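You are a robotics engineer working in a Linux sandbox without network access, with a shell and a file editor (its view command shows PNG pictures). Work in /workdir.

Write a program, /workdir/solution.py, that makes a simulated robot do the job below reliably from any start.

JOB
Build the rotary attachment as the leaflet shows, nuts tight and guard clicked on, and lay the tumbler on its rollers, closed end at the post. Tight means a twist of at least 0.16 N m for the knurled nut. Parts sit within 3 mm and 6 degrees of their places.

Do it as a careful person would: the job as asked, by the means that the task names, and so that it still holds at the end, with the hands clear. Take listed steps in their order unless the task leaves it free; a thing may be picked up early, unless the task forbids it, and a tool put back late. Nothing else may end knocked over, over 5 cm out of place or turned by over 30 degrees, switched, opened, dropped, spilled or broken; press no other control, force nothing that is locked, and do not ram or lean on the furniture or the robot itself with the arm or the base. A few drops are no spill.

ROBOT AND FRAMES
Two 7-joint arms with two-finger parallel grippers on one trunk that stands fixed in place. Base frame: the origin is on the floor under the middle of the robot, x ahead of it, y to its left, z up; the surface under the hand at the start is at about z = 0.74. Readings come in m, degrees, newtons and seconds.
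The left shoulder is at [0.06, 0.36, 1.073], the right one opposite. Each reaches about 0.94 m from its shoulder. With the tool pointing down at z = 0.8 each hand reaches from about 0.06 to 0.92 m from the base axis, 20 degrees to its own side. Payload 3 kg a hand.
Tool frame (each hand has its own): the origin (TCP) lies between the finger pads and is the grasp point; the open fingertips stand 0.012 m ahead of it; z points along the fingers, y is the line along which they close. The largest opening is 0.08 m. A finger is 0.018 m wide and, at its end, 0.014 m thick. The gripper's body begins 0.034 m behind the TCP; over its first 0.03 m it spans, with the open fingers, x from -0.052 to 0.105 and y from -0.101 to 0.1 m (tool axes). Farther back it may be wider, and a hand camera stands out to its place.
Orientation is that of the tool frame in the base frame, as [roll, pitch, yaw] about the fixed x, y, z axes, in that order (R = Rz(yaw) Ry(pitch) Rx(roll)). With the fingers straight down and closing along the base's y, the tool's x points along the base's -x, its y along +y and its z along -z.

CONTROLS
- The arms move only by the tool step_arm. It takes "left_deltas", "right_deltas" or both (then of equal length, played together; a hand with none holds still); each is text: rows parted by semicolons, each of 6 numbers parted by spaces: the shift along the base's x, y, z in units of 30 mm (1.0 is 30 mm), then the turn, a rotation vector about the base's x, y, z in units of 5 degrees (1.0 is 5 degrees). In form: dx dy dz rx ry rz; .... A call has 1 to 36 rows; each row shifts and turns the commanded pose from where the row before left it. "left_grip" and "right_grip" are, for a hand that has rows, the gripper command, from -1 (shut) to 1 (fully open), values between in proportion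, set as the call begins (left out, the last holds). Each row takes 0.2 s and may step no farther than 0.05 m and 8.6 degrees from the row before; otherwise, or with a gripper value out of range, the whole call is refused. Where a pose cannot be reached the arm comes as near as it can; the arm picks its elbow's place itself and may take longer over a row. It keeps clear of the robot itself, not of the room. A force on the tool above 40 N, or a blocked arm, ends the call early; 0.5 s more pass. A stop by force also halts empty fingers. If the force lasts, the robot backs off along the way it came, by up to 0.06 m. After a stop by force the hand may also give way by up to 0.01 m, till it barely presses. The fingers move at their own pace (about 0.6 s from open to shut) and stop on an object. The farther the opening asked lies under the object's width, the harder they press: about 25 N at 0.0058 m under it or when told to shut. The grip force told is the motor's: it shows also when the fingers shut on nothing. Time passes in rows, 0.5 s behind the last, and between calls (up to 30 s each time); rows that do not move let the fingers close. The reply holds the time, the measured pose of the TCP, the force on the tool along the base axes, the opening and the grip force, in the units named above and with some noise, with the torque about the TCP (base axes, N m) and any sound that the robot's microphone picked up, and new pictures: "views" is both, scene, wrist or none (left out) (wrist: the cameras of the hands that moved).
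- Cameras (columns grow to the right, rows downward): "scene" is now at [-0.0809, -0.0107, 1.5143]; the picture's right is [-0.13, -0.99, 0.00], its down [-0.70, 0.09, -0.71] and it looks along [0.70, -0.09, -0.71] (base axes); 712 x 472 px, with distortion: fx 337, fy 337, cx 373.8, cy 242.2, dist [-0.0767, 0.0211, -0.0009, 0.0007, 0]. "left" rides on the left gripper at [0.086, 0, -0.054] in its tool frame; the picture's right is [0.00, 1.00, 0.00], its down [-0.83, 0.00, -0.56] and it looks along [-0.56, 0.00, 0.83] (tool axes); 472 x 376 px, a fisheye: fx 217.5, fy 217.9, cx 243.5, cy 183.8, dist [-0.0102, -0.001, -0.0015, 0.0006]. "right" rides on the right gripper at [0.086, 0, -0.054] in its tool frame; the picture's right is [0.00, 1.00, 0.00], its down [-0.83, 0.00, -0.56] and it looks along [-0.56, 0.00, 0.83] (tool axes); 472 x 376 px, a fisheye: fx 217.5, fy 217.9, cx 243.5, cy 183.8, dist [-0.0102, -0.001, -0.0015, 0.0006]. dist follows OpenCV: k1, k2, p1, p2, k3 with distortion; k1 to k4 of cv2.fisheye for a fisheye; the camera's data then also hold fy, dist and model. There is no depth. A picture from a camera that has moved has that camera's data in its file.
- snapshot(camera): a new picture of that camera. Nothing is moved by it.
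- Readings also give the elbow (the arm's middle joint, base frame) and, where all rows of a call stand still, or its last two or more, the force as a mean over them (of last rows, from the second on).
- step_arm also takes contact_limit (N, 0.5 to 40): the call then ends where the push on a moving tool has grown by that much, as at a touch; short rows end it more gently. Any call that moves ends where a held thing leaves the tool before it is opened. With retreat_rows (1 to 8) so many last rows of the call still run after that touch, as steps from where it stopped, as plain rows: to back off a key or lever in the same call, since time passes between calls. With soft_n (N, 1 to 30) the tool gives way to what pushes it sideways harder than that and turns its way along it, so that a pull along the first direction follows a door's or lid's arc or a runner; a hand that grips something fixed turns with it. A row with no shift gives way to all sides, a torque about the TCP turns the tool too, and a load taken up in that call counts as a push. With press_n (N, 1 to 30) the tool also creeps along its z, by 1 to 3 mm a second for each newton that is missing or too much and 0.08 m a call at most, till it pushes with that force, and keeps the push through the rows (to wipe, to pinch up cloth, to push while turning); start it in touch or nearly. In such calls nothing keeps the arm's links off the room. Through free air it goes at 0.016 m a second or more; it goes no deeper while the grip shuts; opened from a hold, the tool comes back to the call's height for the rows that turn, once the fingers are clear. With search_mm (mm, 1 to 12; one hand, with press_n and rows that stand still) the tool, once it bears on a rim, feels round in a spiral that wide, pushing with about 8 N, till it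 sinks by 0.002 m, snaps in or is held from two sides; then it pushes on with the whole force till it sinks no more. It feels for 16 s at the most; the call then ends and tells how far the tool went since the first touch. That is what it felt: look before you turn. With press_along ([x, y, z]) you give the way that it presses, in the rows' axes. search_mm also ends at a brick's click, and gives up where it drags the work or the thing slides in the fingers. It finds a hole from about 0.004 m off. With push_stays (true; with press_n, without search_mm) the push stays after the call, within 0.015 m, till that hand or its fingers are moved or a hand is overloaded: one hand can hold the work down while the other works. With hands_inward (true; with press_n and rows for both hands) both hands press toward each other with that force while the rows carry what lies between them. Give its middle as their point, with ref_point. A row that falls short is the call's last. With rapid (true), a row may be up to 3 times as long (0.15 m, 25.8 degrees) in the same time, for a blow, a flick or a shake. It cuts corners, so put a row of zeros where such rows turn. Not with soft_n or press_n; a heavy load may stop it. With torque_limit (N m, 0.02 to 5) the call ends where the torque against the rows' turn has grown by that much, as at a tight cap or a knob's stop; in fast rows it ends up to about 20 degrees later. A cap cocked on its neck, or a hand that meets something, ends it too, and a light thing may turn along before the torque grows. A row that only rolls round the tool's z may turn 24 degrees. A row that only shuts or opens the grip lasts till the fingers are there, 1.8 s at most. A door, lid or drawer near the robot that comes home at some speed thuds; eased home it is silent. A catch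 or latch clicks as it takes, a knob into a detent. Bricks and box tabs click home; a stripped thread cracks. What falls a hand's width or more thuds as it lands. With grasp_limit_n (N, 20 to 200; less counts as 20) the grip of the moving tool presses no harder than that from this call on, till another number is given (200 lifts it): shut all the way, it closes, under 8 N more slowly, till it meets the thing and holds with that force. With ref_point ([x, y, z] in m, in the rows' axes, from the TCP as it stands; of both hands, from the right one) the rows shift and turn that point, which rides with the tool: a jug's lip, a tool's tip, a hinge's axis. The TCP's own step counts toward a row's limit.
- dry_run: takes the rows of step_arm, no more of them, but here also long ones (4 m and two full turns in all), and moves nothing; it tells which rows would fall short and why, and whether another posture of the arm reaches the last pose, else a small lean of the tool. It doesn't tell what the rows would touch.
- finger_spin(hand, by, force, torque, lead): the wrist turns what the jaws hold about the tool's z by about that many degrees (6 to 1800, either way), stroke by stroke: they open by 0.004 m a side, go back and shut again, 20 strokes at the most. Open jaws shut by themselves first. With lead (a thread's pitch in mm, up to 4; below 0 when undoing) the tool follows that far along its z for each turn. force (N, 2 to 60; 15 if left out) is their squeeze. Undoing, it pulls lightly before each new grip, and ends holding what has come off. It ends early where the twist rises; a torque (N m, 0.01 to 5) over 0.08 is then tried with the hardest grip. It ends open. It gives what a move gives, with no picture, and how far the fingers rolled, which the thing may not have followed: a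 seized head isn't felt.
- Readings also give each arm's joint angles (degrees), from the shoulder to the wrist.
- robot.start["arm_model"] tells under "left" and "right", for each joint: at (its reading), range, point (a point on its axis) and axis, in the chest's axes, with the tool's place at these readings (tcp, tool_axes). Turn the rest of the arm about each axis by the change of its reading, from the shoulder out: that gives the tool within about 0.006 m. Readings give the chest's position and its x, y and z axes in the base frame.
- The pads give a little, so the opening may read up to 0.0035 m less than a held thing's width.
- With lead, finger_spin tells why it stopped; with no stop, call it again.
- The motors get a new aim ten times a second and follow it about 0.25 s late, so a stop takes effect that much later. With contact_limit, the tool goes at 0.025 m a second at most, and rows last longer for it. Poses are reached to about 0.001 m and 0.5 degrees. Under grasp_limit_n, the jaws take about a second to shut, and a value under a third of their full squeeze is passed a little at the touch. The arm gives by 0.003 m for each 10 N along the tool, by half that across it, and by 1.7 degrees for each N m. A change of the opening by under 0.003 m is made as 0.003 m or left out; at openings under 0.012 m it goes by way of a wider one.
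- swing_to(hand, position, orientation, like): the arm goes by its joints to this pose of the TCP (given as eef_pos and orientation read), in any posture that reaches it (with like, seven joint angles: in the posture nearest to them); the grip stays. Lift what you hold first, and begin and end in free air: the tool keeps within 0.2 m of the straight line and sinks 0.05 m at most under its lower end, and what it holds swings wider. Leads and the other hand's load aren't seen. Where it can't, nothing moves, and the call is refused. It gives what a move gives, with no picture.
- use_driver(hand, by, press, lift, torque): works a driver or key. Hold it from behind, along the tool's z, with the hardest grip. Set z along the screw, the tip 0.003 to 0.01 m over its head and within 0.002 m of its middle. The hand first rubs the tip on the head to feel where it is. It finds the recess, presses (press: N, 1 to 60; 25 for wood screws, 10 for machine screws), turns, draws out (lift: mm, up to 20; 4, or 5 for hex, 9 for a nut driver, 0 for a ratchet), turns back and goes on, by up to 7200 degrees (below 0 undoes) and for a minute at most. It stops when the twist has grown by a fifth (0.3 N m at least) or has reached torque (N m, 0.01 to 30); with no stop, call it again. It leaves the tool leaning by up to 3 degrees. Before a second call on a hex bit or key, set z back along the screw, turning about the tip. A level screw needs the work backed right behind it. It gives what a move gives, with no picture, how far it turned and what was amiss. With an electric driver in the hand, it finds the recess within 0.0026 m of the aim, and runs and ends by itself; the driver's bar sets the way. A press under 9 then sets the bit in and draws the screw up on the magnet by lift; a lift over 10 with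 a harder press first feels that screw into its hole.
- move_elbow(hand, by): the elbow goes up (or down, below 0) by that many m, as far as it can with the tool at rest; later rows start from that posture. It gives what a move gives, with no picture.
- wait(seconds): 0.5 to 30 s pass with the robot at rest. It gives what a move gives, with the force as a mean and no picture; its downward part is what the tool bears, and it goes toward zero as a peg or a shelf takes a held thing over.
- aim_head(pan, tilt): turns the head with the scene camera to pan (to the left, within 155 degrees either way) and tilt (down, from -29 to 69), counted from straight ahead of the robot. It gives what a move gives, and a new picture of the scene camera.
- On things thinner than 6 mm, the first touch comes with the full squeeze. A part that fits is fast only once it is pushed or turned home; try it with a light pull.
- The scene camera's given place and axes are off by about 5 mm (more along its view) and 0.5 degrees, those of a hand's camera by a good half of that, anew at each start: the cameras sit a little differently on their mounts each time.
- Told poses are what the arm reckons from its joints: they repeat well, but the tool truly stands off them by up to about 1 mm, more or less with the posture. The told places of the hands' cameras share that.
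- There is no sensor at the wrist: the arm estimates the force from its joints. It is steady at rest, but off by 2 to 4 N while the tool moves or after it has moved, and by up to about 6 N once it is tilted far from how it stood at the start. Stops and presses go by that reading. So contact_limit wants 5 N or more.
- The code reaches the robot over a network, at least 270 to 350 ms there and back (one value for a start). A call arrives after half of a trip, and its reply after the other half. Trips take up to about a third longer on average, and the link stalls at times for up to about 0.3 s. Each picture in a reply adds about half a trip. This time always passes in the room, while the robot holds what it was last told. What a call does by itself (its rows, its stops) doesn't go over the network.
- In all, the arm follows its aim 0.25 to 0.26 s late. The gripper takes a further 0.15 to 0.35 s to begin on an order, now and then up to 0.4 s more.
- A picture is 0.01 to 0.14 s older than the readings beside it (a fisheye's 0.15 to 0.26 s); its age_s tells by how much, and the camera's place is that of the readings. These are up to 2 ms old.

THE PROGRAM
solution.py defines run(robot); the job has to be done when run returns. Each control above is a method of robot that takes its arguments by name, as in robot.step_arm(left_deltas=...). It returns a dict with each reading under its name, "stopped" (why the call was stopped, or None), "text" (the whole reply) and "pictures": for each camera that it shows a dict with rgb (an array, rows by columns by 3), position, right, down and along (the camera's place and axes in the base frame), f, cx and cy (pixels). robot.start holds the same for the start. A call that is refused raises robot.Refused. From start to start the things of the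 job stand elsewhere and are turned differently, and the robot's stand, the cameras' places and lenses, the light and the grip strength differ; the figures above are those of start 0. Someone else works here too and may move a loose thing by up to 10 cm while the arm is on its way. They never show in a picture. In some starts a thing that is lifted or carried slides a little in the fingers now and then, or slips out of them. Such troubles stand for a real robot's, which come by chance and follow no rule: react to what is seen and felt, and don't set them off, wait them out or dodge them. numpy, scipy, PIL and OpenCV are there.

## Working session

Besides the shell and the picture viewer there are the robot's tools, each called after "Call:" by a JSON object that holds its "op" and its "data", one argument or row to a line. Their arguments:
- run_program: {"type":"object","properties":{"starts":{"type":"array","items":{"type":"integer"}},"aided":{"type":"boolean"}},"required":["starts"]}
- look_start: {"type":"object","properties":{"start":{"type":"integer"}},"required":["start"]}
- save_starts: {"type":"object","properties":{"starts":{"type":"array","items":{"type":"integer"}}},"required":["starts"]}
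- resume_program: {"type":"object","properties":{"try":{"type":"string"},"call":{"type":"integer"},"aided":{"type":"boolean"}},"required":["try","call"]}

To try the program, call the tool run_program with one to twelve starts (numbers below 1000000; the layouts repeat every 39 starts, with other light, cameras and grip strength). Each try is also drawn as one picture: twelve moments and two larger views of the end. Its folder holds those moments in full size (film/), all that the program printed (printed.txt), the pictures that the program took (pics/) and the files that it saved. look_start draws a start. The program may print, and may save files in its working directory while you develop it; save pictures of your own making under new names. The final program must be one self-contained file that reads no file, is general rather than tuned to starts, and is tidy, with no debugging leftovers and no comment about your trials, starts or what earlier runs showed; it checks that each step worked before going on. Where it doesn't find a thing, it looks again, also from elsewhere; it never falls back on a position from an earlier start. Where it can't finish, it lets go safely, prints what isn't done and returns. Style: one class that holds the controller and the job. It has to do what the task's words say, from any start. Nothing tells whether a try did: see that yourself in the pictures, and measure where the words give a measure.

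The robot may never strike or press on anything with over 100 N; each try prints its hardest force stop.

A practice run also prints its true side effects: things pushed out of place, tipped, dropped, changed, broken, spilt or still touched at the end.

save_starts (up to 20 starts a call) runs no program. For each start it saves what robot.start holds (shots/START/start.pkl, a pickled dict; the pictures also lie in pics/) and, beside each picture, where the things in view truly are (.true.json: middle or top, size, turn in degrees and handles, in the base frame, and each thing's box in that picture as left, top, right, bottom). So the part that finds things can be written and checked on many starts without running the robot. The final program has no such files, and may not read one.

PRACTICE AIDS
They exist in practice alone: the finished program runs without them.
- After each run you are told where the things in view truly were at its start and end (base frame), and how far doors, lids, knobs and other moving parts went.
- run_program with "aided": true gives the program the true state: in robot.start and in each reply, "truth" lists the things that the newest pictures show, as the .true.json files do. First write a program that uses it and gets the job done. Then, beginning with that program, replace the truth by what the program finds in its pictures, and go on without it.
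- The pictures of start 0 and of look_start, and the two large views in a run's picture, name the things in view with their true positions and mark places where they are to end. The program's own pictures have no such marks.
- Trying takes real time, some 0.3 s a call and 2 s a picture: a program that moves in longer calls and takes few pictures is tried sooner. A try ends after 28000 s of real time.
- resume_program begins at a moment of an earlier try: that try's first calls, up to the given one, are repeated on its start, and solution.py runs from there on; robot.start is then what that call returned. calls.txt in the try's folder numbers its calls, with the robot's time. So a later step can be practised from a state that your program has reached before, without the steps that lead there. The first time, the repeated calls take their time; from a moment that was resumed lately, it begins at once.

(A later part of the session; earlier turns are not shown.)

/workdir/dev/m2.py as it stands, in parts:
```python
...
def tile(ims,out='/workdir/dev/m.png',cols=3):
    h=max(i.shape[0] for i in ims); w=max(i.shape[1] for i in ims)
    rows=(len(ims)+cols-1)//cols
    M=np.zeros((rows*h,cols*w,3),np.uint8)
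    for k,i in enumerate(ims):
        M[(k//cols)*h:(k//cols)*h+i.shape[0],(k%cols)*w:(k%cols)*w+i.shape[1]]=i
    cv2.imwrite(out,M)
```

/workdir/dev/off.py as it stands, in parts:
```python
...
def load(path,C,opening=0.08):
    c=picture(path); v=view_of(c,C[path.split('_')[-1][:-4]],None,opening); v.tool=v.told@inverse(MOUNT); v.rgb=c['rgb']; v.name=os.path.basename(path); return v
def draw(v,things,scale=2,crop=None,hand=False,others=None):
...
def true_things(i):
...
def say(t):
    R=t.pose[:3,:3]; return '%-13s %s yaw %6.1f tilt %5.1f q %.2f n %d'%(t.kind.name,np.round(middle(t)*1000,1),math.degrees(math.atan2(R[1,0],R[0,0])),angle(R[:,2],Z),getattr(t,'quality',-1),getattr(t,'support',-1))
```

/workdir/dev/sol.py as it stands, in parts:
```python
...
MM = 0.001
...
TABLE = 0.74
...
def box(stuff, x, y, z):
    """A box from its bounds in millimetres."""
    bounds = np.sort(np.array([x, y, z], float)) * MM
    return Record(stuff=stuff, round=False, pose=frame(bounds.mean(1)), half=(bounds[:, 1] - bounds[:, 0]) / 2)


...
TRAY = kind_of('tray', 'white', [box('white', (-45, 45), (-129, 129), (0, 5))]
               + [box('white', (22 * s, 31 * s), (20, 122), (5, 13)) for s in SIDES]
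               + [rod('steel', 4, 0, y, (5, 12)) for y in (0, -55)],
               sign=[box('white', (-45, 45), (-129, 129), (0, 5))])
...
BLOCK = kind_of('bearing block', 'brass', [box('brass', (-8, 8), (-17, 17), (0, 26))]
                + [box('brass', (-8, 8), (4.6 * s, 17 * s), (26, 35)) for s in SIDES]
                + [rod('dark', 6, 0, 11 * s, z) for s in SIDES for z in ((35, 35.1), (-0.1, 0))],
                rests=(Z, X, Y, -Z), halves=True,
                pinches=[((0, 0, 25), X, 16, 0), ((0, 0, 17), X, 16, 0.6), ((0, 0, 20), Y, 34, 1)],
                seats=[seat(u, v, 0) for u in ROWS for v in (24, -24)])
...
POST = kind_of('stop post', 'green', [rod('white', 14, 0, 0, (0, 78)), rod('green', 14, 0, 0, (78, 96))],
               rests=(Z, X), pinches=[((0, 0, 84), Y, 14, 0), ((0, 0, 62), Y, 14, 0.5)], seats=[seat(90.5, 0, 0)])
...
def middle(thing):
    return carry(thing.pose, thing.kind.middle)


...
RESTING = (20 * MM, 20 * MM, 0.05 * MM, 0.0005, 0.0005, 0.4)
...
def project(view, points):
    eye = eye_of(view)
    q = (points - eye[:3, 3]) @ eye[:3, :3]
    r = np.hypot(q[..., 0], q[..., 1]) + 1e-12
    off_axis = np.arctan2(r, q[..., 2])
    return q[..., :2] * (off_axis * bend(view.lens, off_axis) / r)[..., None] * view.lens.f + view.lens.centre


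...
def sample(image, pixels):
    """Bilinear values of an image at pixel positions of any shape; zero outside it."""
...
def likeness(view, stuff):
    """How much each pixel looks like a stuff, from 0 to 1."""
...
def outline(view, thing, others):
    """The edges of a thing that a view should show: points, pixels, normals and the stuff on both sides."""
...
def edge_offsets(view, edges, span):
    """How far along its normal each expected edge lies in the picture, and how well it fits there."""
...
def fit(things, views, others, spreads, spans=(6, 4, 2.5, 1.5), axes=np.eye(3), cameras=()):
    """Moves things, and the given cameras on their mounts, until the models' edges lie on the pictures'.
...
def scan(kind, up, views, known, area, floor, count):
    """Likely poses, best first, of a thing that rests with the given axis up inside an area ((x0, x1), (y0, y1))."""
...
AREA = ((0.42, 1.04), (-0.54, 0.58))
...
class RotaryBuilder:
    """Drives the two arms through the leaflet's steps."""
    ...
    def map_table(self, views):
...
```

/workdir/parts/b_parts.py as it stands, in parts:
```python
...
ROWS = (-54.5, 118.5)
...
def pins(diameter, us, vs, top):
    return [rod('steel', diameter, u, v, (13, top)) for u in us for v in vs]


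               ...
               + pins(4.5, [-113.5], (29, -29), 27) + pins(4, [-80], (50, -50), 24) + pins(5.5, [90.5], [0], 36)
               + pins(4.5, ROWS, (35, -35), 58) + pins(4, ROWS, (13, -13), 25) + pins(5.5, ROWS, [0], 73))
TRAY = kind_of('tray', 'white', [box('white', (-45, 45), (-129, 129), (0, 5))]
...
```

```bash
cd /workdir; cat parts/e_job.py; cat dev/off.py dev/u2.py; cat build.sh
```

```text
# ----------------------------------------------------------------------------------------- the job

CAMERA_ON_TOOL = np.array([0.086, 0, -0.054]), unit([-0.56, 0, 0.83])
IN_HAND = (3 * MM, 0.3 * MM, 3 * MM, 0.008, 0.12, 0.008)
ON_PINS = (0.5 * MM, 0.5 * MM, 4 * MM, 0.03, 0.03, 0.02)
NEAR_HAND = (20 * MM, 20 * MM, 0.5 * MM, 0.002, 0.002, 0.4)
NUT_TWIST = 0.16


class Trouble(Exception):
    """A step did not work out."""


class RotaryBuilder:
    """Drives the two arms through the leaflet's steps."""

    def __init__(self, robot):
        self.robot = robot
        self.reply = robot.start
        self.cameras = {hand: Record(error=np.eye(4)) for hand in HANDS}
        self.things = []
        self.base = None
        self.table_top = None
        self.strangers = None
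        self.working = None
        self.held = None
        self.undone = []

    def note(self, text):
        print(f'{self.reply["clock"]:6.1f} s  {text}')

    # Moving

    def tool(self, hand):
        turn = Rotation.from_euler('xyz', self.reply[f'{hand}_orientation'], degrees=True)
        return frame(self.reply[f'{hand}_eef_pos'], turn.as_matrix())

    def opening(self, hand):
        return self.reply[f'{hand}_width']

    def play(self, hand, poses, opening=None, look=False, **options):
        """Steps a hand through poses, a row each. Tells whether it got through without a stop."""
        path = [self.tool(hand)] + list(poses) + [poses[-1]] * look
        rows = [np.r_[(b[:3, 3] - a[:3, 3]) / 0.03, np.degrees(rotvec(b[:3, :3] @ a[:3, :3].T)) / 5]
                for a, b in zip(path, path[1:])]
        if opening is not None:
            options[f'{hand}_grip'] = float(np.clip(opening / 0.04 - 1, -1, 1))
        for first in range(0, len(rows), 36):
            text = ';'.join(' '.join(f'{v:.4f}' for v in row) for row in rows[first:first + 36])
            if look and first + 36 >= len(rows):
                options['views'] = 'wrist'
            self.reply = self.robot.step_arm(**{f'{hand}_deltas': text}, **options)
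            if self.reply['stopped']:
                return False
        return True

    def line(self, hand, start, end, pace=0.045):
        return blend(hand, start, end, math.ceil(np.linalg.norm(end[:3, 3] - start[:3, 3]) / pace))

    def move(self, hand, pose, pace=0.045, **options):
        return self.play(hand, self.line(hand, self.tool(hand), pose, pace), **options)

    def grip(self, hand, opening, rows=1):
        self.play(hand, [self.tool(hand)] * rows, opening)

    def home_in(self, hand, pose, pace=0.01):
        """Moves to a pose nearby and takes out what the joints' friction leaves of the way."""
        for _ in range(3):
            if not self.move(hand, pose, pace):
                return False
            if np.linalg.norm(self.tool(hand)[:2, 3] - pose[:2, 3]) < 0.6 * MM:
                break
        return True

    def ground(self, without=None, strangers=True):
        things = [thing for thing in self.things if thing is not without and thing is not self.held]
        return terrain(things, self.strangers if strangers else None)

    def travel(self, hand, goal, opening=None, look=False):
        """Takes a hand up, over everything on the way, and down to a pose."""
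        if self.working not in (None, hand):
            self.park(self.working)
        self.working = hand
        start = self.tool(hand)
        points = np.vstack(hand_points(round(max(self.opening(hand), opening or 0) / MM)))
        if self.held:
            points = np.vstack([points, carry(self.held.in_hand, self.held.kind.skin)])
        track = np.array([start] + self.line(hand, start, goal, 0.01))
        ground = self.ground()
        room = np.minimum(headroom(ground.clear, spread_over(track, points)) - 12 * MM,
                          headroom(ground.far, posture(hand, track)[0][:, None]) - 0.06)
        poses = []
        if np.linalg.norm(goal[:2, 3] - start[:2, 3]) > 0.012 or len(track) > 12 or angle(start[:3, 0], goal[:3, 0]) > 6:
            if room.min() < 0:
                level = (track[:, 2, 3] - room).max()
                poses = [shifted(pose, max(0, level - pose[2, 3]) * Z) for pose in (start, goal)]
        corners = [start] + poses + [goal]
        path = [pose for a, b in zip(corners, corners[1:]) if not np.allclose(a, b) for pose in self.line(hand, a, b)]
        if not self.play(hand, path or [goal], opening, look):
            raise Trouble(f'the {hand} hand was stopped on its way: {self.reply["stopped"]}')
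        if np.linalg.norm(self.tool(hand)[:3, 3] - goal[:3, 3]) > 0.012:
            raise Trouble(f'the {hand} hand did not get to its place')

    def park(self, hand):
        self.working = hand
        self.travel(hand, frame((0.42, 0.45 * HANDS[hand], 1.02), pointing(0, 0)))
        self.working = None

    # Looking

    def view(self, hand):
        """The newest picture of a hand's camera."""
        if hand not in (self.reply.get('pictures') or {}):
            self.reply = {**self.reply, **self.robot.snapshot(camera=hand)}
        return view_of(self.reply['pictures'][hand], self.cameras[hand], self.tool(hand), self.opening(hand))

    def look_at(self, hand, point, yaw, distance=0.28):
        """A view of a point, from as near to the asked side as the arm allows; None if it allows none."""
        ground, tools, costs = self.ground(), [], []
        for turn, lean, away in itertools.product(range(-90, 91, 15), (-15, 0, 15), (1, 1.2, 1.5)):
            R = pointing(yaw + turn, lean)
            tools.append(frame(point - R @ (CAMERA_ON_TOOL[0] + away * distance * CAMERA_ON_TOOL[1]), R))
            costs.append(abs(turn) / 25 + 6 * (away - 1))
        tools = np.array(tools)
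        tools[:, 2, 3] = np.maximum(tools[:, 2, 3], TABLE + (0.06 if self.strangers is not None else 0.17))
        costs = np.array(costs) + rate(hand, tools - frame(0.025 * Z, np.zeros((3, 3))), 0.08, ground)
        if not np.isfinite(costs.min()):
            return None
        self.travel(hand, tools[costs.argmin()], 0.08, look=True)
        return self.view(hand)

    def seek(self, kind, views, wanted, area=AREA, skip=None):
        """Up to so many things of a kind that these views show and that are not known yet, best first."""
        known = [thing for thing in self.things if thing is not skip]
        support = cv2.erode(terrain(known, None).bare, np.ones((7, 7)))
        eye = np.mean([view.told[:3, 3] for view in views], 0)
        found = []
        for up in kind.rests:
            guesses = scan(kind, up, views, known, area, TABLE + 6 * MM, wanted + 2)
            for score, guess in guesses:
                if score < 0.4 * guesses[0][0]:
                    break
                centre = carry(guess, kind.middle)
                rise = -headroom(support, carry(guess, kind.skin)) + (8 * MM if kind is ROLLER and not skip else 0)
                if abs(rise) < 0.012:
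                    guess = shifted(guess, rise * (centre - eye) / (centre - eye)[2])
                same = len(kind.turns) == 2 or kind is LEAFLET or (kind.round and abs(up[2]) > 0.5)
                for flip in (0,) if same and abs(up[1]) + abs(up[0]) == 0 else (0, 180):
                    thing = Record(kind=kind, pose=turned(guess, rot(Z, flip), carry(guess, kind.middle)), seated=False)
                    spreads = ASKEW if kind.loose or kind is ROLLER else RESTING
                    fit([thing], views, known, [spreads], spans=(10, 6, 4))
                    if thing.quality > 0.5 * CONVINCING:
                        fit([thing], views, known, [spreads], spans=(4, 2.5, 1.5))
                        found.append(thing)
            best = []
            for thing in sorted(found, key=lambda t: -t.quality):
                rivals = best + [other for other in known if other.kind is kind]
                if thing.quality > CONVINCING and all(gap(kind.shape, carry(inverse(other.pose), carry(thing.pose, kind.skin))).min() > -3 * MM
                                                      and mismatch(kind, other.pose, thing.pose)[0] > 0.012 for other in rivals):
                    best.append(thing)
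            if len(best) >= wanted and not (kind.loose or skip):
                break
        return best[:wanted]

    def survey(self):
        """Finds the base, calibrates the hand cameras on it, and maps everything else on the table."""
        views = [self.view(hand) for hand in HANDS]
        further = [(hand, np.array([x, 0.15 * side, TABLE])) for x in (0.75, 0.6, 0.9) for hand, side in HANDS.items()]
        while not (guesses := scan(BASE, Z, views, [], AREA, TABLE, 1)) or guesses[0][0] < 0.4:
            if not further:
                raise Trouble('the base was not found')
            views += filter(None, [self.look_at(*further.pop(0), 0, 0.4)])
        centre = guesses[0][1][:3, 3]
        stations = {'right': (((-0.02, -0.30), 0), ((-0.02, -0.12), 80), ((-0.12, -0.12), 40), ((-0.04, -0.05), -15)),
                    'left': (((0.04, 0.30), 0), ((-0.12, 0.30), 20), ((-0.10, 0.10), -85), ((-0.03, 0.08), 0))}
        views = [view for hand, stops in stations.items() for offset, yaw in stops
                 if (view := self.look_at(hand, centre + (*offset, 0), yaw))]
        self.map_table(views)
        return views

    def map_table(self, views):
        guess = scan(BASE, Z, views, [], AREA, TABLE, 1)[0][1]
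        ways = [Record(kind=BASE, pose=guess @ frame(turn=rot(Z, flip)), seated=False) for flip in (0, 180)]
        for way in ways:
            fit([way], views, [], [RESTING], spans=(12, 8, 5, 3))
        self.base = max(ways, key=lambda way: way.quality)
        self.things = [self.base]
        fit(self.things, views, [], [RESTING], spans=(8, 6, 4, 2.5, 1.5), cameras=list(self.cameras.values()))
        if self.base.quality < CONVINCING:
            raise Trouble('the base was not recognised')
        behind = (self.base.pose[0, 3] + 0.06, AREA[0][1] + 0.05), AREA[1]
        self.things += self.seek(LEAFLET, views, 1, behind)
        for kind in (TRAY, ROLLER, TUMBLER, MOTOR, GUARD, BAR, POST, BLOCK, NUT):
            self.things += self.seek(kind, views, len(kind.seats) or 1)
        for roller in self.loose(ROLLER):
            if roller.pose[2, 3] > TABLE + 0.019:
                yaw = math.degrees(math.atan2(roller.pose[1, 2], roller.pose[0, 2]))
                self.things.append(Record(kind=CRADLE, pose=frame((*roller.pose[:2, 3], TABLE), rot(Z, yaw)), seated=False))
        sure = [thing for thing in self.things if thing.kind in (BASE, TRAY, BLOCK, MOTOR, GUARD)]
        fit(sure, views, self.things, [RESTING] * len(sure), spans=(2.5, 1.5), cameras=list(self.cameras.values()))
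        self.table_top, self.strangers = survey_table(views, self.things)

    def loose(self, kind):
        return [thing for thing in self.things if thing.kind is kind and not thing.seated]

import sys,json,glob,os,time,re; sys.path.insert(0,'/workdir/dev')
from sol import *
from m2 import tile
from truth import truth
np.set_printoptions(precision=2,suppress=True,linewidth=200)
MOUNT=frame((0.086,0,-0.054),np.array([[0,1,0],[-0.8267,0,-0.5626],[-0.5626,0,0.8267]]).T)
def cams(): return {h:Record(error=np.eye(4)) for h in HANDS}
def picture(path):
    c=json.load(open(path.replace('.png','.json'))); c['rgb']=cv2.imread(path)[:,:,::-1]; return c
def load(path,C,opening=0.08):
    c=picture(path); v=view_of(c,C[path.split('_')[-1][:-4]],None,opening); v.tool=v.told@inverse(MOUNT); v.rgb=c['rgb']; v.name=os.path.basename(path); return v
def draw(v,things,scale=2,crop=None,hand=False,others=None):
    im=cv2.resize((255*(v.rgb[:,:,::-1]/255)**0.8).astype(np.uint8),None,fx=scale,fy=scale,interpolation=cv2.INTER_CUBIC)
    pts=[]
    for t in things:
        e=outline(v,t,things if others is None else others)
        if e is None: continue
        pts.append(e.pixels)
        for p in (e.pixels+0.5)*scale-0.5: cv2.circle(im,(int(round(p[0])),int(round(p[1]))),1 if scale>3 else 0,(0,255,0),-1)
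    if hand:
        m=cv2.resize(open_field(v),None,fx=scale,fy=scale); im[cv2.Canny((m*255).astype(np.uint8),50,100)>0]=(0,0,255)
    if crop is not None and pts:
        P=np.vstack(pts[:1]); lo=np.maximum((P.min(0)-crop)*scale,0).astype(int); hi=((P.max(0)+crop)*scale).astype(int); im=im[lo[1]:hi[1],lo[0]:hi[0]]
    im=im[::-1,::-1].copy(); cv2.putText(im,v.name,(3,12),0,0.4,(0,255,255),1); return im
NAMES={'rotary base':BASE,'bearing block':BLOCK,'stepper motor':MOTOR,'drive roller':ROLLER,'keeper bar':BAR,'knurled nut':NUT,'gear guard':GUARD,'stop post':POST,'steel tumbler':TUMBLER}
def true_things(i):
    out=[]
    for t in truth(i%39):
        k=NAMES.get(t['name'])
        if k is None: continue
        R=rot(Z,t['yaw'])
        if k is ROLLER: R=LYING
        elif t['tilt']: R=R@rot(X,t['tilt'])
        out.append(Record(kind=k,pose=frame(np.array(t['centre'])-R@k.middle+[0,0,0.0005*(k in(BLOCK,NUT))+0.002*(k is BASE)],R),tilt=t['tilt']))
    return out
def say(t):
    R=t.pose[:3,:3]; return '%-13s %s yaw %6.1f tilt %5.1f q %.2f n %d'%(t.kind.name,np.round(middle(t)*1000,1),math.degrees(math.atan2(R[1,0],R[0,0])),angle(R[:,2],Z),getattr(t,'quality',-1),getattr(t,'support',-1))
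from off import *
class Fake: start={'clock':0}
def report(b,i):
    T=true_things(i); used=set()
    for t in b.things:
        c=[(mismatch(t.kind,t.pose,u.pose),j) for j,u in enumerate(T) if u.kind is t.kind]
        if c:
            (d,a),j=min(c); used.add(j); print('  ',say(t),'| err',np.round((middle(t)-middle(T[j]))*1000,1),'%.0f deg'%a,'true tilt',T[j].tilt)
        else: print('  ',say(t))
    for j,u in enumerate(T):
        if j not in used: print('   MISSING',say(u))
if __name__=='__main__':
  for i in map(int,sys.argv[1:]):
    b=RotaryBuilder(Fake); V=[load(f,b.cameras) for f in sorted(glob.glob('/workdir/runs/009_start%d/pics/00[1-5]*t.png'%i))]
    t0=time.time(); b.map_table(V); print(i,'%.1f s'%(time.time()-t0),[np.r_[c.error[:3,3],rotvec(c.error[:3,:3])]*1000 for c in b.cameras.values()]); report(b,i)
  H=terrain(b.things,b.strangers).bare
  im=cv2.applyColorMap(np.clip((H-TABLE)*2000+30,0,255).astype(np.uint8),cv2.COLORMAP_TURBO); im[~b.table_top]//=2
  cv2.imwrite('m1.png',im[::-1,::-1])
  tile([draw(v,b.things,1.3,hand=True) for v in V[:6]],cols=3)
#!/bin/sh
cd /workdir && cat parts/[a-z]_*.py > dev/sol.py && if [ "$1" = "go" ]; then cp dev/sol.py solution.py; fi
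```

```bash
cd /workdir; python - <<'E'
import re
p='parts/b_parts.py'; s=open(p).read()
s=s.replace("""+ pins(4.5, ROWS, (35, -35), 58) + pins(4, ROWS, (13, -13), 25) + pins(5.5, ROWS, [0], 73))""","""+ pins(4.5, ROWS, (35, -35), 58) + pins(4, ROWS, (13, -13), 25) + pins(5.5, ROWS, [0], 73),
               sign=[box('blue', (-140, 140), (-60, 60), (3, 13.3))])""")
open(p,'w').write(s)
E
./build.sh; cd dev; python u2.py 2; ls ../runs/009_start2/pics; cat m2.py truth.py
```

```text
2 14.3 s [array([ -3.9 ,  -1.46,  -2.33,   1.91,   6.29, -10.79]), array([-3.38, -3.17, -0.12, -4.98,  7.89,  2.58])]
   base          [800.8  54.  778. ] yaw  -96.1 tilt   0.0 q 0.61 n 4074 | err [-0.2  0.  -0. ] 0 deg true tilt 0
   leaflet       [970.2  -4.9 868.9] yaw    0.4 tilt   0.0 q 0.60 n 1004
   roller        [ 731.5 -249.1  763.6] yaw   -0.8 tilt  91.3 q 0.56 n 388 | err [-0.5  1.9  0.6] 2 deg true tilt 90
   roller        [ 731.4 -308.   763.3] yaw   -0.1 tilt  90.8 q 0.54 n 339 | err [-0.6  1.   0.3] 1 deg true tilt 90
   tumbler       [ 670.9 -170.1  796.1] yaw   -0.5 tilt   0.0 q 0.52 n 549 | err [-0.1  0.9  0.1] 0 deg true tilt 0
   motor         [637.3 291.7 763. ] yaw  157.5 tilt   0.0 q 0.68 n 1287 | err [-0.7 -1.3  0. ] 0 deg true tilt 0
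   gear guard    [ 593.1 -191.7  767. ] yaw    7.4 tilt   0.0 q 0.55 n 600 | err [1.1 0.3 0. ] 0 deg true tilt 0
   keeper bar    [645.1 146.3 758. ] yaw   93.6 tilt   2.5 q 0.72 n 669 | err [ 0.1 -0.7 -0. ] 3 deg true tilt 0
   keeper bar    [645.3  99.8 758. ] yaw   90.3 tilt   1.1 q 0.72 n 672 | err [ 0.3 -0.2 -0. ] 1 deg true tilt 0
   bearing block [832.2 243.4 757.6] yaw  -56.4 tilt   0.0 q 0.56 n 676 | err [-0.8 -0.6  0.1] 1 deg true tilt 0
   knurled nut   [661.2  51.2 752.5] yaw    0.7 tilt   8.0 q 0.59 n 244 | err [ 1.2  0.2 -0. ] 8 deg true tilt 0
   knurled nut   [595.  -44.6 749.6] yaw    3.6 tilt  44.3 q 0.56 n 202 | err [ 1.   0.4 -0.9] 8 deg true tilt 42
   cradle        [ 740.2 -249.3  752.5] yaw   -0.8 tilt   0.0 q -1.00 n -1
   cradle        [ 740.2 -308.2  752.5] yaw   -1.0 tilt   0.0 q -1.00 n -1
   MISSING bearing block [629.  205.  757.5] yaw   73.0 tilt   0.0 q -1.00 n -1
   MISSING bearing block [741.  310.  757.5] yaw  -54.0 tilt   0.0 q -1.00 n -1
   MISSING bearing block [813.  303.  757.5] yaw  144.0 tilt   0.0 q -1.00 n -1
   MISSING stop post     [645. -60. 793.] yaw    0.0 tilt   0.0 q -1.00 n -1
000_left.json
000_left.png
000_right.json
000_right.png
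000_scene.json
000_scene.png
001_left.json
001_left.png
001_right.json
001_right.png
001_scene.json
001_scene.png
002_left.json
002_left.png
002_right.json
002_right.png
003_left.json
003_left.png
003_right.json
003_right.png
005_left.json
005_left.png
005_right.json
005_right.png
006_right.json
006_right.png
008_right.json
008_right.png
import sys, cv2, numpy as np, glob, os
def m2(files,out='/workdir/dev/m.png',cols=3,scale=1.3,crop=None,gain=1.0,flip=True):
    ims=[]
    for f in files:
        im=cv2.imread(f)
        if flip and 'scene' not in f and 'film' not in f: im=im[::-1,::-1]
        if crop: im=im[crop[1]:crop[3],crop[0]:crop[2]]
        im=np.clip(255*(im/255.)**(1/gain),0,255).astype(np.uint8)
        im=cv2.resize(im,None,fx=scale,fy=scale,interpolation=cv2.INTER_CUBIC)
        cv2.putText(im,os.path.basename(f),(3,14),0,0.5,(0,255,255),1)
        ims.append(im)
    tile(ims,out,cols)
def tile(ims,out='/workdir/dev/m.png',cols=3):
    h=max(i.shape[0] for i in ims); w=max(i.shape[1] for i in ims)
    rows=(len(ims)+cols-1)//cols
    M=np.zeros((rows*h,cols*w,3),np.uint8)
    for k,i in enumerate(ims):
        M[(k//cols)*h:(k//cols)*h+i.shape[0],(k%cols)*w:(k%cols)*w+i.shape[1]]=i
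    cv2.imwrite(out,M)
import json,glob
def truth(i):
    T={}
    for c in ['scene','left','right']:
        for t in json.load(open(f'/workdir/shots/{i}/pics/000_{c}.true.json'))['things']:
            T[(t['name'],tuple(t['centre']))]=t
    return list(T.values())
```

View /workdir/dev/m.png

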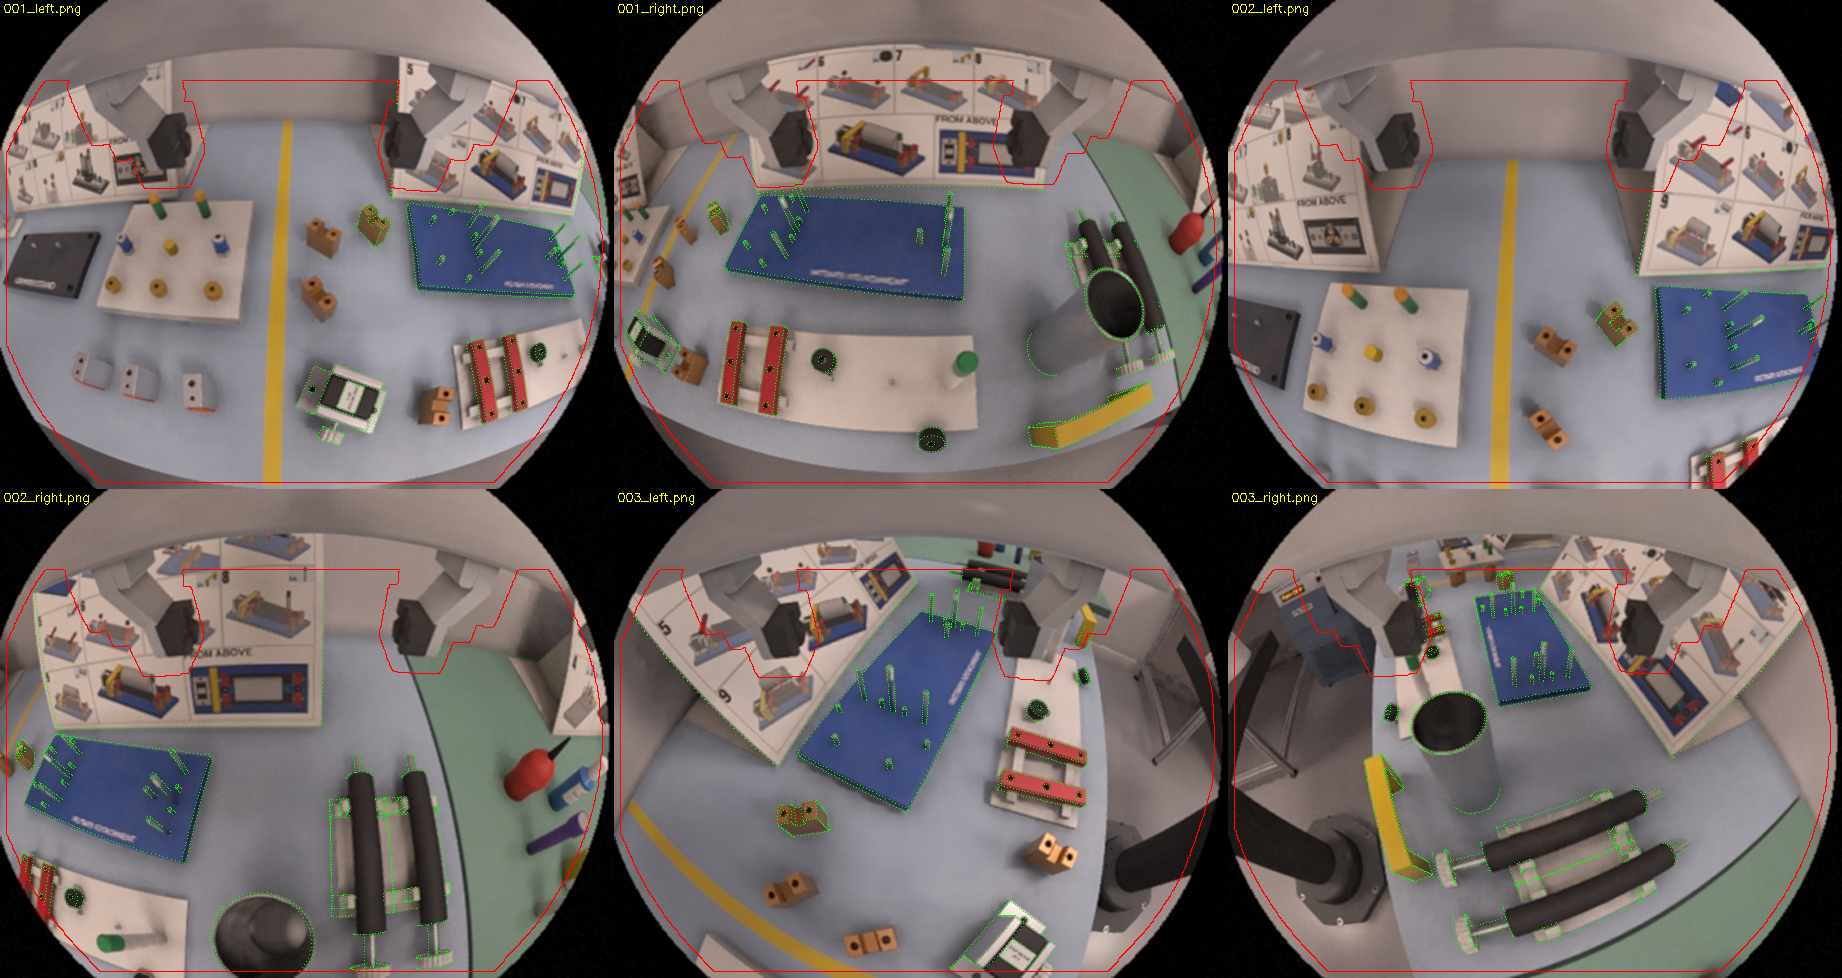

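```bash
cd /workdir/dev; cat > u3.py <<'E'
from u2 import *
import sol
i=int(sys.argv[1])
b=RotaryBuilder(Fake); V=[load(f,b.cameras) for f in sorted(glob.glob('/workdir/runs/009_start%d/pics/00[1-5]*t.png'%i))]
b.map_table(V)
T=true_things(i)
for k in (BLOCK,POST,TRAY):
    G=scan(k,Z,V,[t for t in b.things if t.kind is not k],AREA,TABLE+6*MM,6)
    for s,g in G:
        print(k.name,'%.2f'%s,say(Record(kind=k,pose=g)))
for t in T:
    if t.kind in (BLOCK,POST):
        fit([t],V,b.things,[RESTING],spans=(4,2.5,1.5)); print('true',say(t))
        for v in V:
            e=outline(v,t,b.things)
            if e is None: continue
            o,m=edge_offsets(v,e,1.5)
            px=project(v,middle(t)+0.008*Z)
            print('    ',v.name,len(o),'merit %.2f'%np.minimum(1,m/0.4).mean(),'off %.2f'%np.abs(o).mean(), sample(v.tone.transpose(1,2,0).copy(),px[None])[0], sample(likeness(v,t.kind.stuff),px[None]))
E
python u3.py 2
```

```text
bearing block 0.34 bearing block [632.  214.  763.6] yaw   51.4 tilt   0.0 q -1.00 n -1
bearing block 0.30 bearing block [810.  302.  763.6] yaw  -34.3 tilt   0.0 q -1.00 n -1
bearing block 0.26 bearing block [740.  310.  763.6] yaw  -51.4 tilt   0.0 q -1.00 n -1
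bearing block 0.23 bearing block [828.  250.  763.6] yaw  -85.7 tilt   0.0 q -1.00 n -1
bearing block 0.19 bearing block [814.  246.  763.6] yaw   51.4 tilt   0.0 q -1.00 n -1
bearing block 0.18 bearing block [644.  206.  763.6] yaw -120.0 tilt   0.0 q -1.00 n -1
stop post 0.66 stop post     [646. -62. 794.] yaw    0.0 tilt   0.0 q -1.00 n -1
stop post 0.35 stop post     [814. 448. 794.] yaw    0.0 tilt   0.0 q -1.00 n -1
stop post 0.20 stop post     [ 626. -394.  794.] yaw    0.0 tilt   0.0 q -1.00 n -1
stop post 0.16 stop post     [ 628. -408.  794.] yaw    0.0 tilt   0.0 q -1.00 n -1
stop post 0.10 stop post     [814. 406. 794.] yaw    0.0 tilt   0.0 q -1.00 n -1
tray 0.66 tray          [645.   42.  752.5] yaw    0.0 tilt   0.0 q -1.00 n -1
tray 0.61 tray          [648.    9.  752.5] yaw    0.0 tilt   0.0 q -1.00 n -1
tray 0.54 tray          [645.  -33.  752.5] yaw    0.0 tilt   0.0 q -1.00 n -1
tray 0.50 tray          [648.   75.  752.5] yaw    0.0 tilt   0.0 q -1.00 n -1
tray 0.41 tray          [645.  108.  752.5] yaw    0.0 tilt   0.0 q -1.00 n -1
tray 0.40 tray          [816.  483.  752.5] yaw  -40.0 tilt   0.0 q -1.00 n -1
true bearing block [629.3 204.2 757.5] yaw   74.2 tilt   0.0 q 0.56 n 413
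     001_left.png 105 merit 0.79 off 0.43 [ 0.36 -0.47 -0.02] [0.87]
     001_right.png 82 merit 0.67 off 0.56 [ 0.4  -0.55 -0.76] [0.26]
     003_left.png 132 merit 0.60 off 0.54 [ 0.29 -0.43  0.56] [0.55]
     005_left.png 94 merit 0.76 off 0.66 [ 0.38 -0.45 -0.16] [0.86]
true bearing block [740.5 309.7 757.5] yaw  -53.1 tilt   0.0 q 0.48 n 603
     001_left.png 122 merit 0.66 off 0.68 [ 0.39 -0.54 -0.63] [0.4]
     001_right.png 72 merit 0.81 off 0.63 [ 0.3  -0.35 -0.45] [1.]
     002_left.png 72 merit 0.56 off 0.69 [ 0.37 -0.49 -0.35] [0.83]
     003_left.png 126 merit 0.51 off 0.69 [ 0.37 -0.48 -0.03] [0.84]
     003_right.png 45 merit 0.62 off 0.93 [ 0.33 -0.38 -0.67] [0.99]
     005_left.png 95 merit 0.68 off 0.73 [ 0.38 -0.52 -0.4 ] [0.64]
     005_right.png 71 merit 0.71 off 0.72 [ 0.32 -0.44 -0.61] [0.96]
true bearing block [832.1 242.8 757.5] yaw  122.7 tilt   0.0 q 0.63 n 233
     001_left.png 50 merit 0.68 off 0.82 [ 0.37 -0.48 -0.5 ] [0.8]
     001_right.png 55 merit 0.61 off 0.61 [ 0.29 -0.38 -0.23] [1.]
     002_left.png 49 merit 0.53 off 0.81 [ 0.38 -0.5  -0.54] [0.72]
     002_right.png 45 merit 0.75 off 0.69 [ 0.32 -0.39 -0.51] [1.]
     003_left.png 74 merit 0.62 off 0.82 [ 0.43 -0.53 -0.62] [0.25]
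     003_right.png 35 merit 0.73 off 0.89 [ 0.32 -0.37 -0.56] [1.]
     005_left.png 36 merit 0.50 off 0.92 [ 0.35 -0.39 -0.34] [0.99]
     005_right.png 48 merit 0.79 off 0.67 [ 0.31 -0.39 -0.47] [1.]
true bearing block [812.7 302.4 757.5] yaw  143.8 tilt   0.0 q 0.53 n 585
     001_left.png 103 merit 0.76 off 0.61 [ 0.37 -0.43 -0.5 ] [0.94]
     001_right.png 54 merit 0.61 off 0.54 [ 0.31 -0.42 -0.28] [1.]
     002_left.png 114 merit 0.71 off 0.60 [ 0.38 -0.51 -0.57] [0.64]
     002_right.png 13 merit 0.65 off 0.49 [ 0.28 -0.34 -0.39] [1.]
     003_left.png 139 merit 0.60 off 0.59 [ 0.38 -0.52 -0.56] [0.57]
     003_right.png 17 merit 0.85 off 0.74 [ 0.3  -0.35 -0.56] [1.]
     005_left.png 75 merit 0.62 off 0.65 [ 0.35 -0.4  -0.33] [0.98]
     005_right.png 70 merit 0.79 off 0.69 [ 0.3  -0.39 -0.38] [1.]
true stop post     [645.4 -60.9 793. ] yaw   -0.0 tilt   0.0 q 0.45 n 161
     001_right.png 44 merit 0.73 off 0.64 [-0.31 -0.23 -0.21] [0.34]
     002_right.png 37 merit 0.71 off 0.86 [-0.01 -0.01  0.11] [0.01]
     003_right.png 14 merit 1.00 off 0.59 [0.03 0.   0.04] [0.01]
     005_left.png 16 merit 0.65 off 0.60 [ 0.01 -0.03  0.34] [0.01]
     005_right.png 50 merit 0.55 off 1.15 [ 0.   -0.03  0.08] [0.01]
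```

```bash
cd /workdir/dev; cat > u3.py <<'E'
from u2 import *
i=int(sys.argv[1])
b=RotaryBuilder(Fake); V=[load(f,b.cameras) for f in sorted(glob.glob('/workdir/runs/009_start%d/pics/00[1-5]*t.png'%i))]
b.map_table(V)
T=true_things(i); ims=[]
for t in T:
    if t.kind in (BLOCK,POST):
        fit([t],V,b.things,[RESTING],spans=(4,2.5,1.5))
        n=0
        for v in V:
            if outline(v,t,[]) is not None and n<4: ims.append(draw(v,[t],5,crop=8)); n+=1
tile(ims,cols=4)
E
python u3.py 2; cat ../runs/009_start2/calls.txt | cut -c1-200 | head -12
```

```text
1 2.3 s step_arm
2 4.8 s step_arm
3 8.1 s step_arm
4 10.9 s step_arm
5 14.1 s step_arm
6 16.1 s step_arm
```

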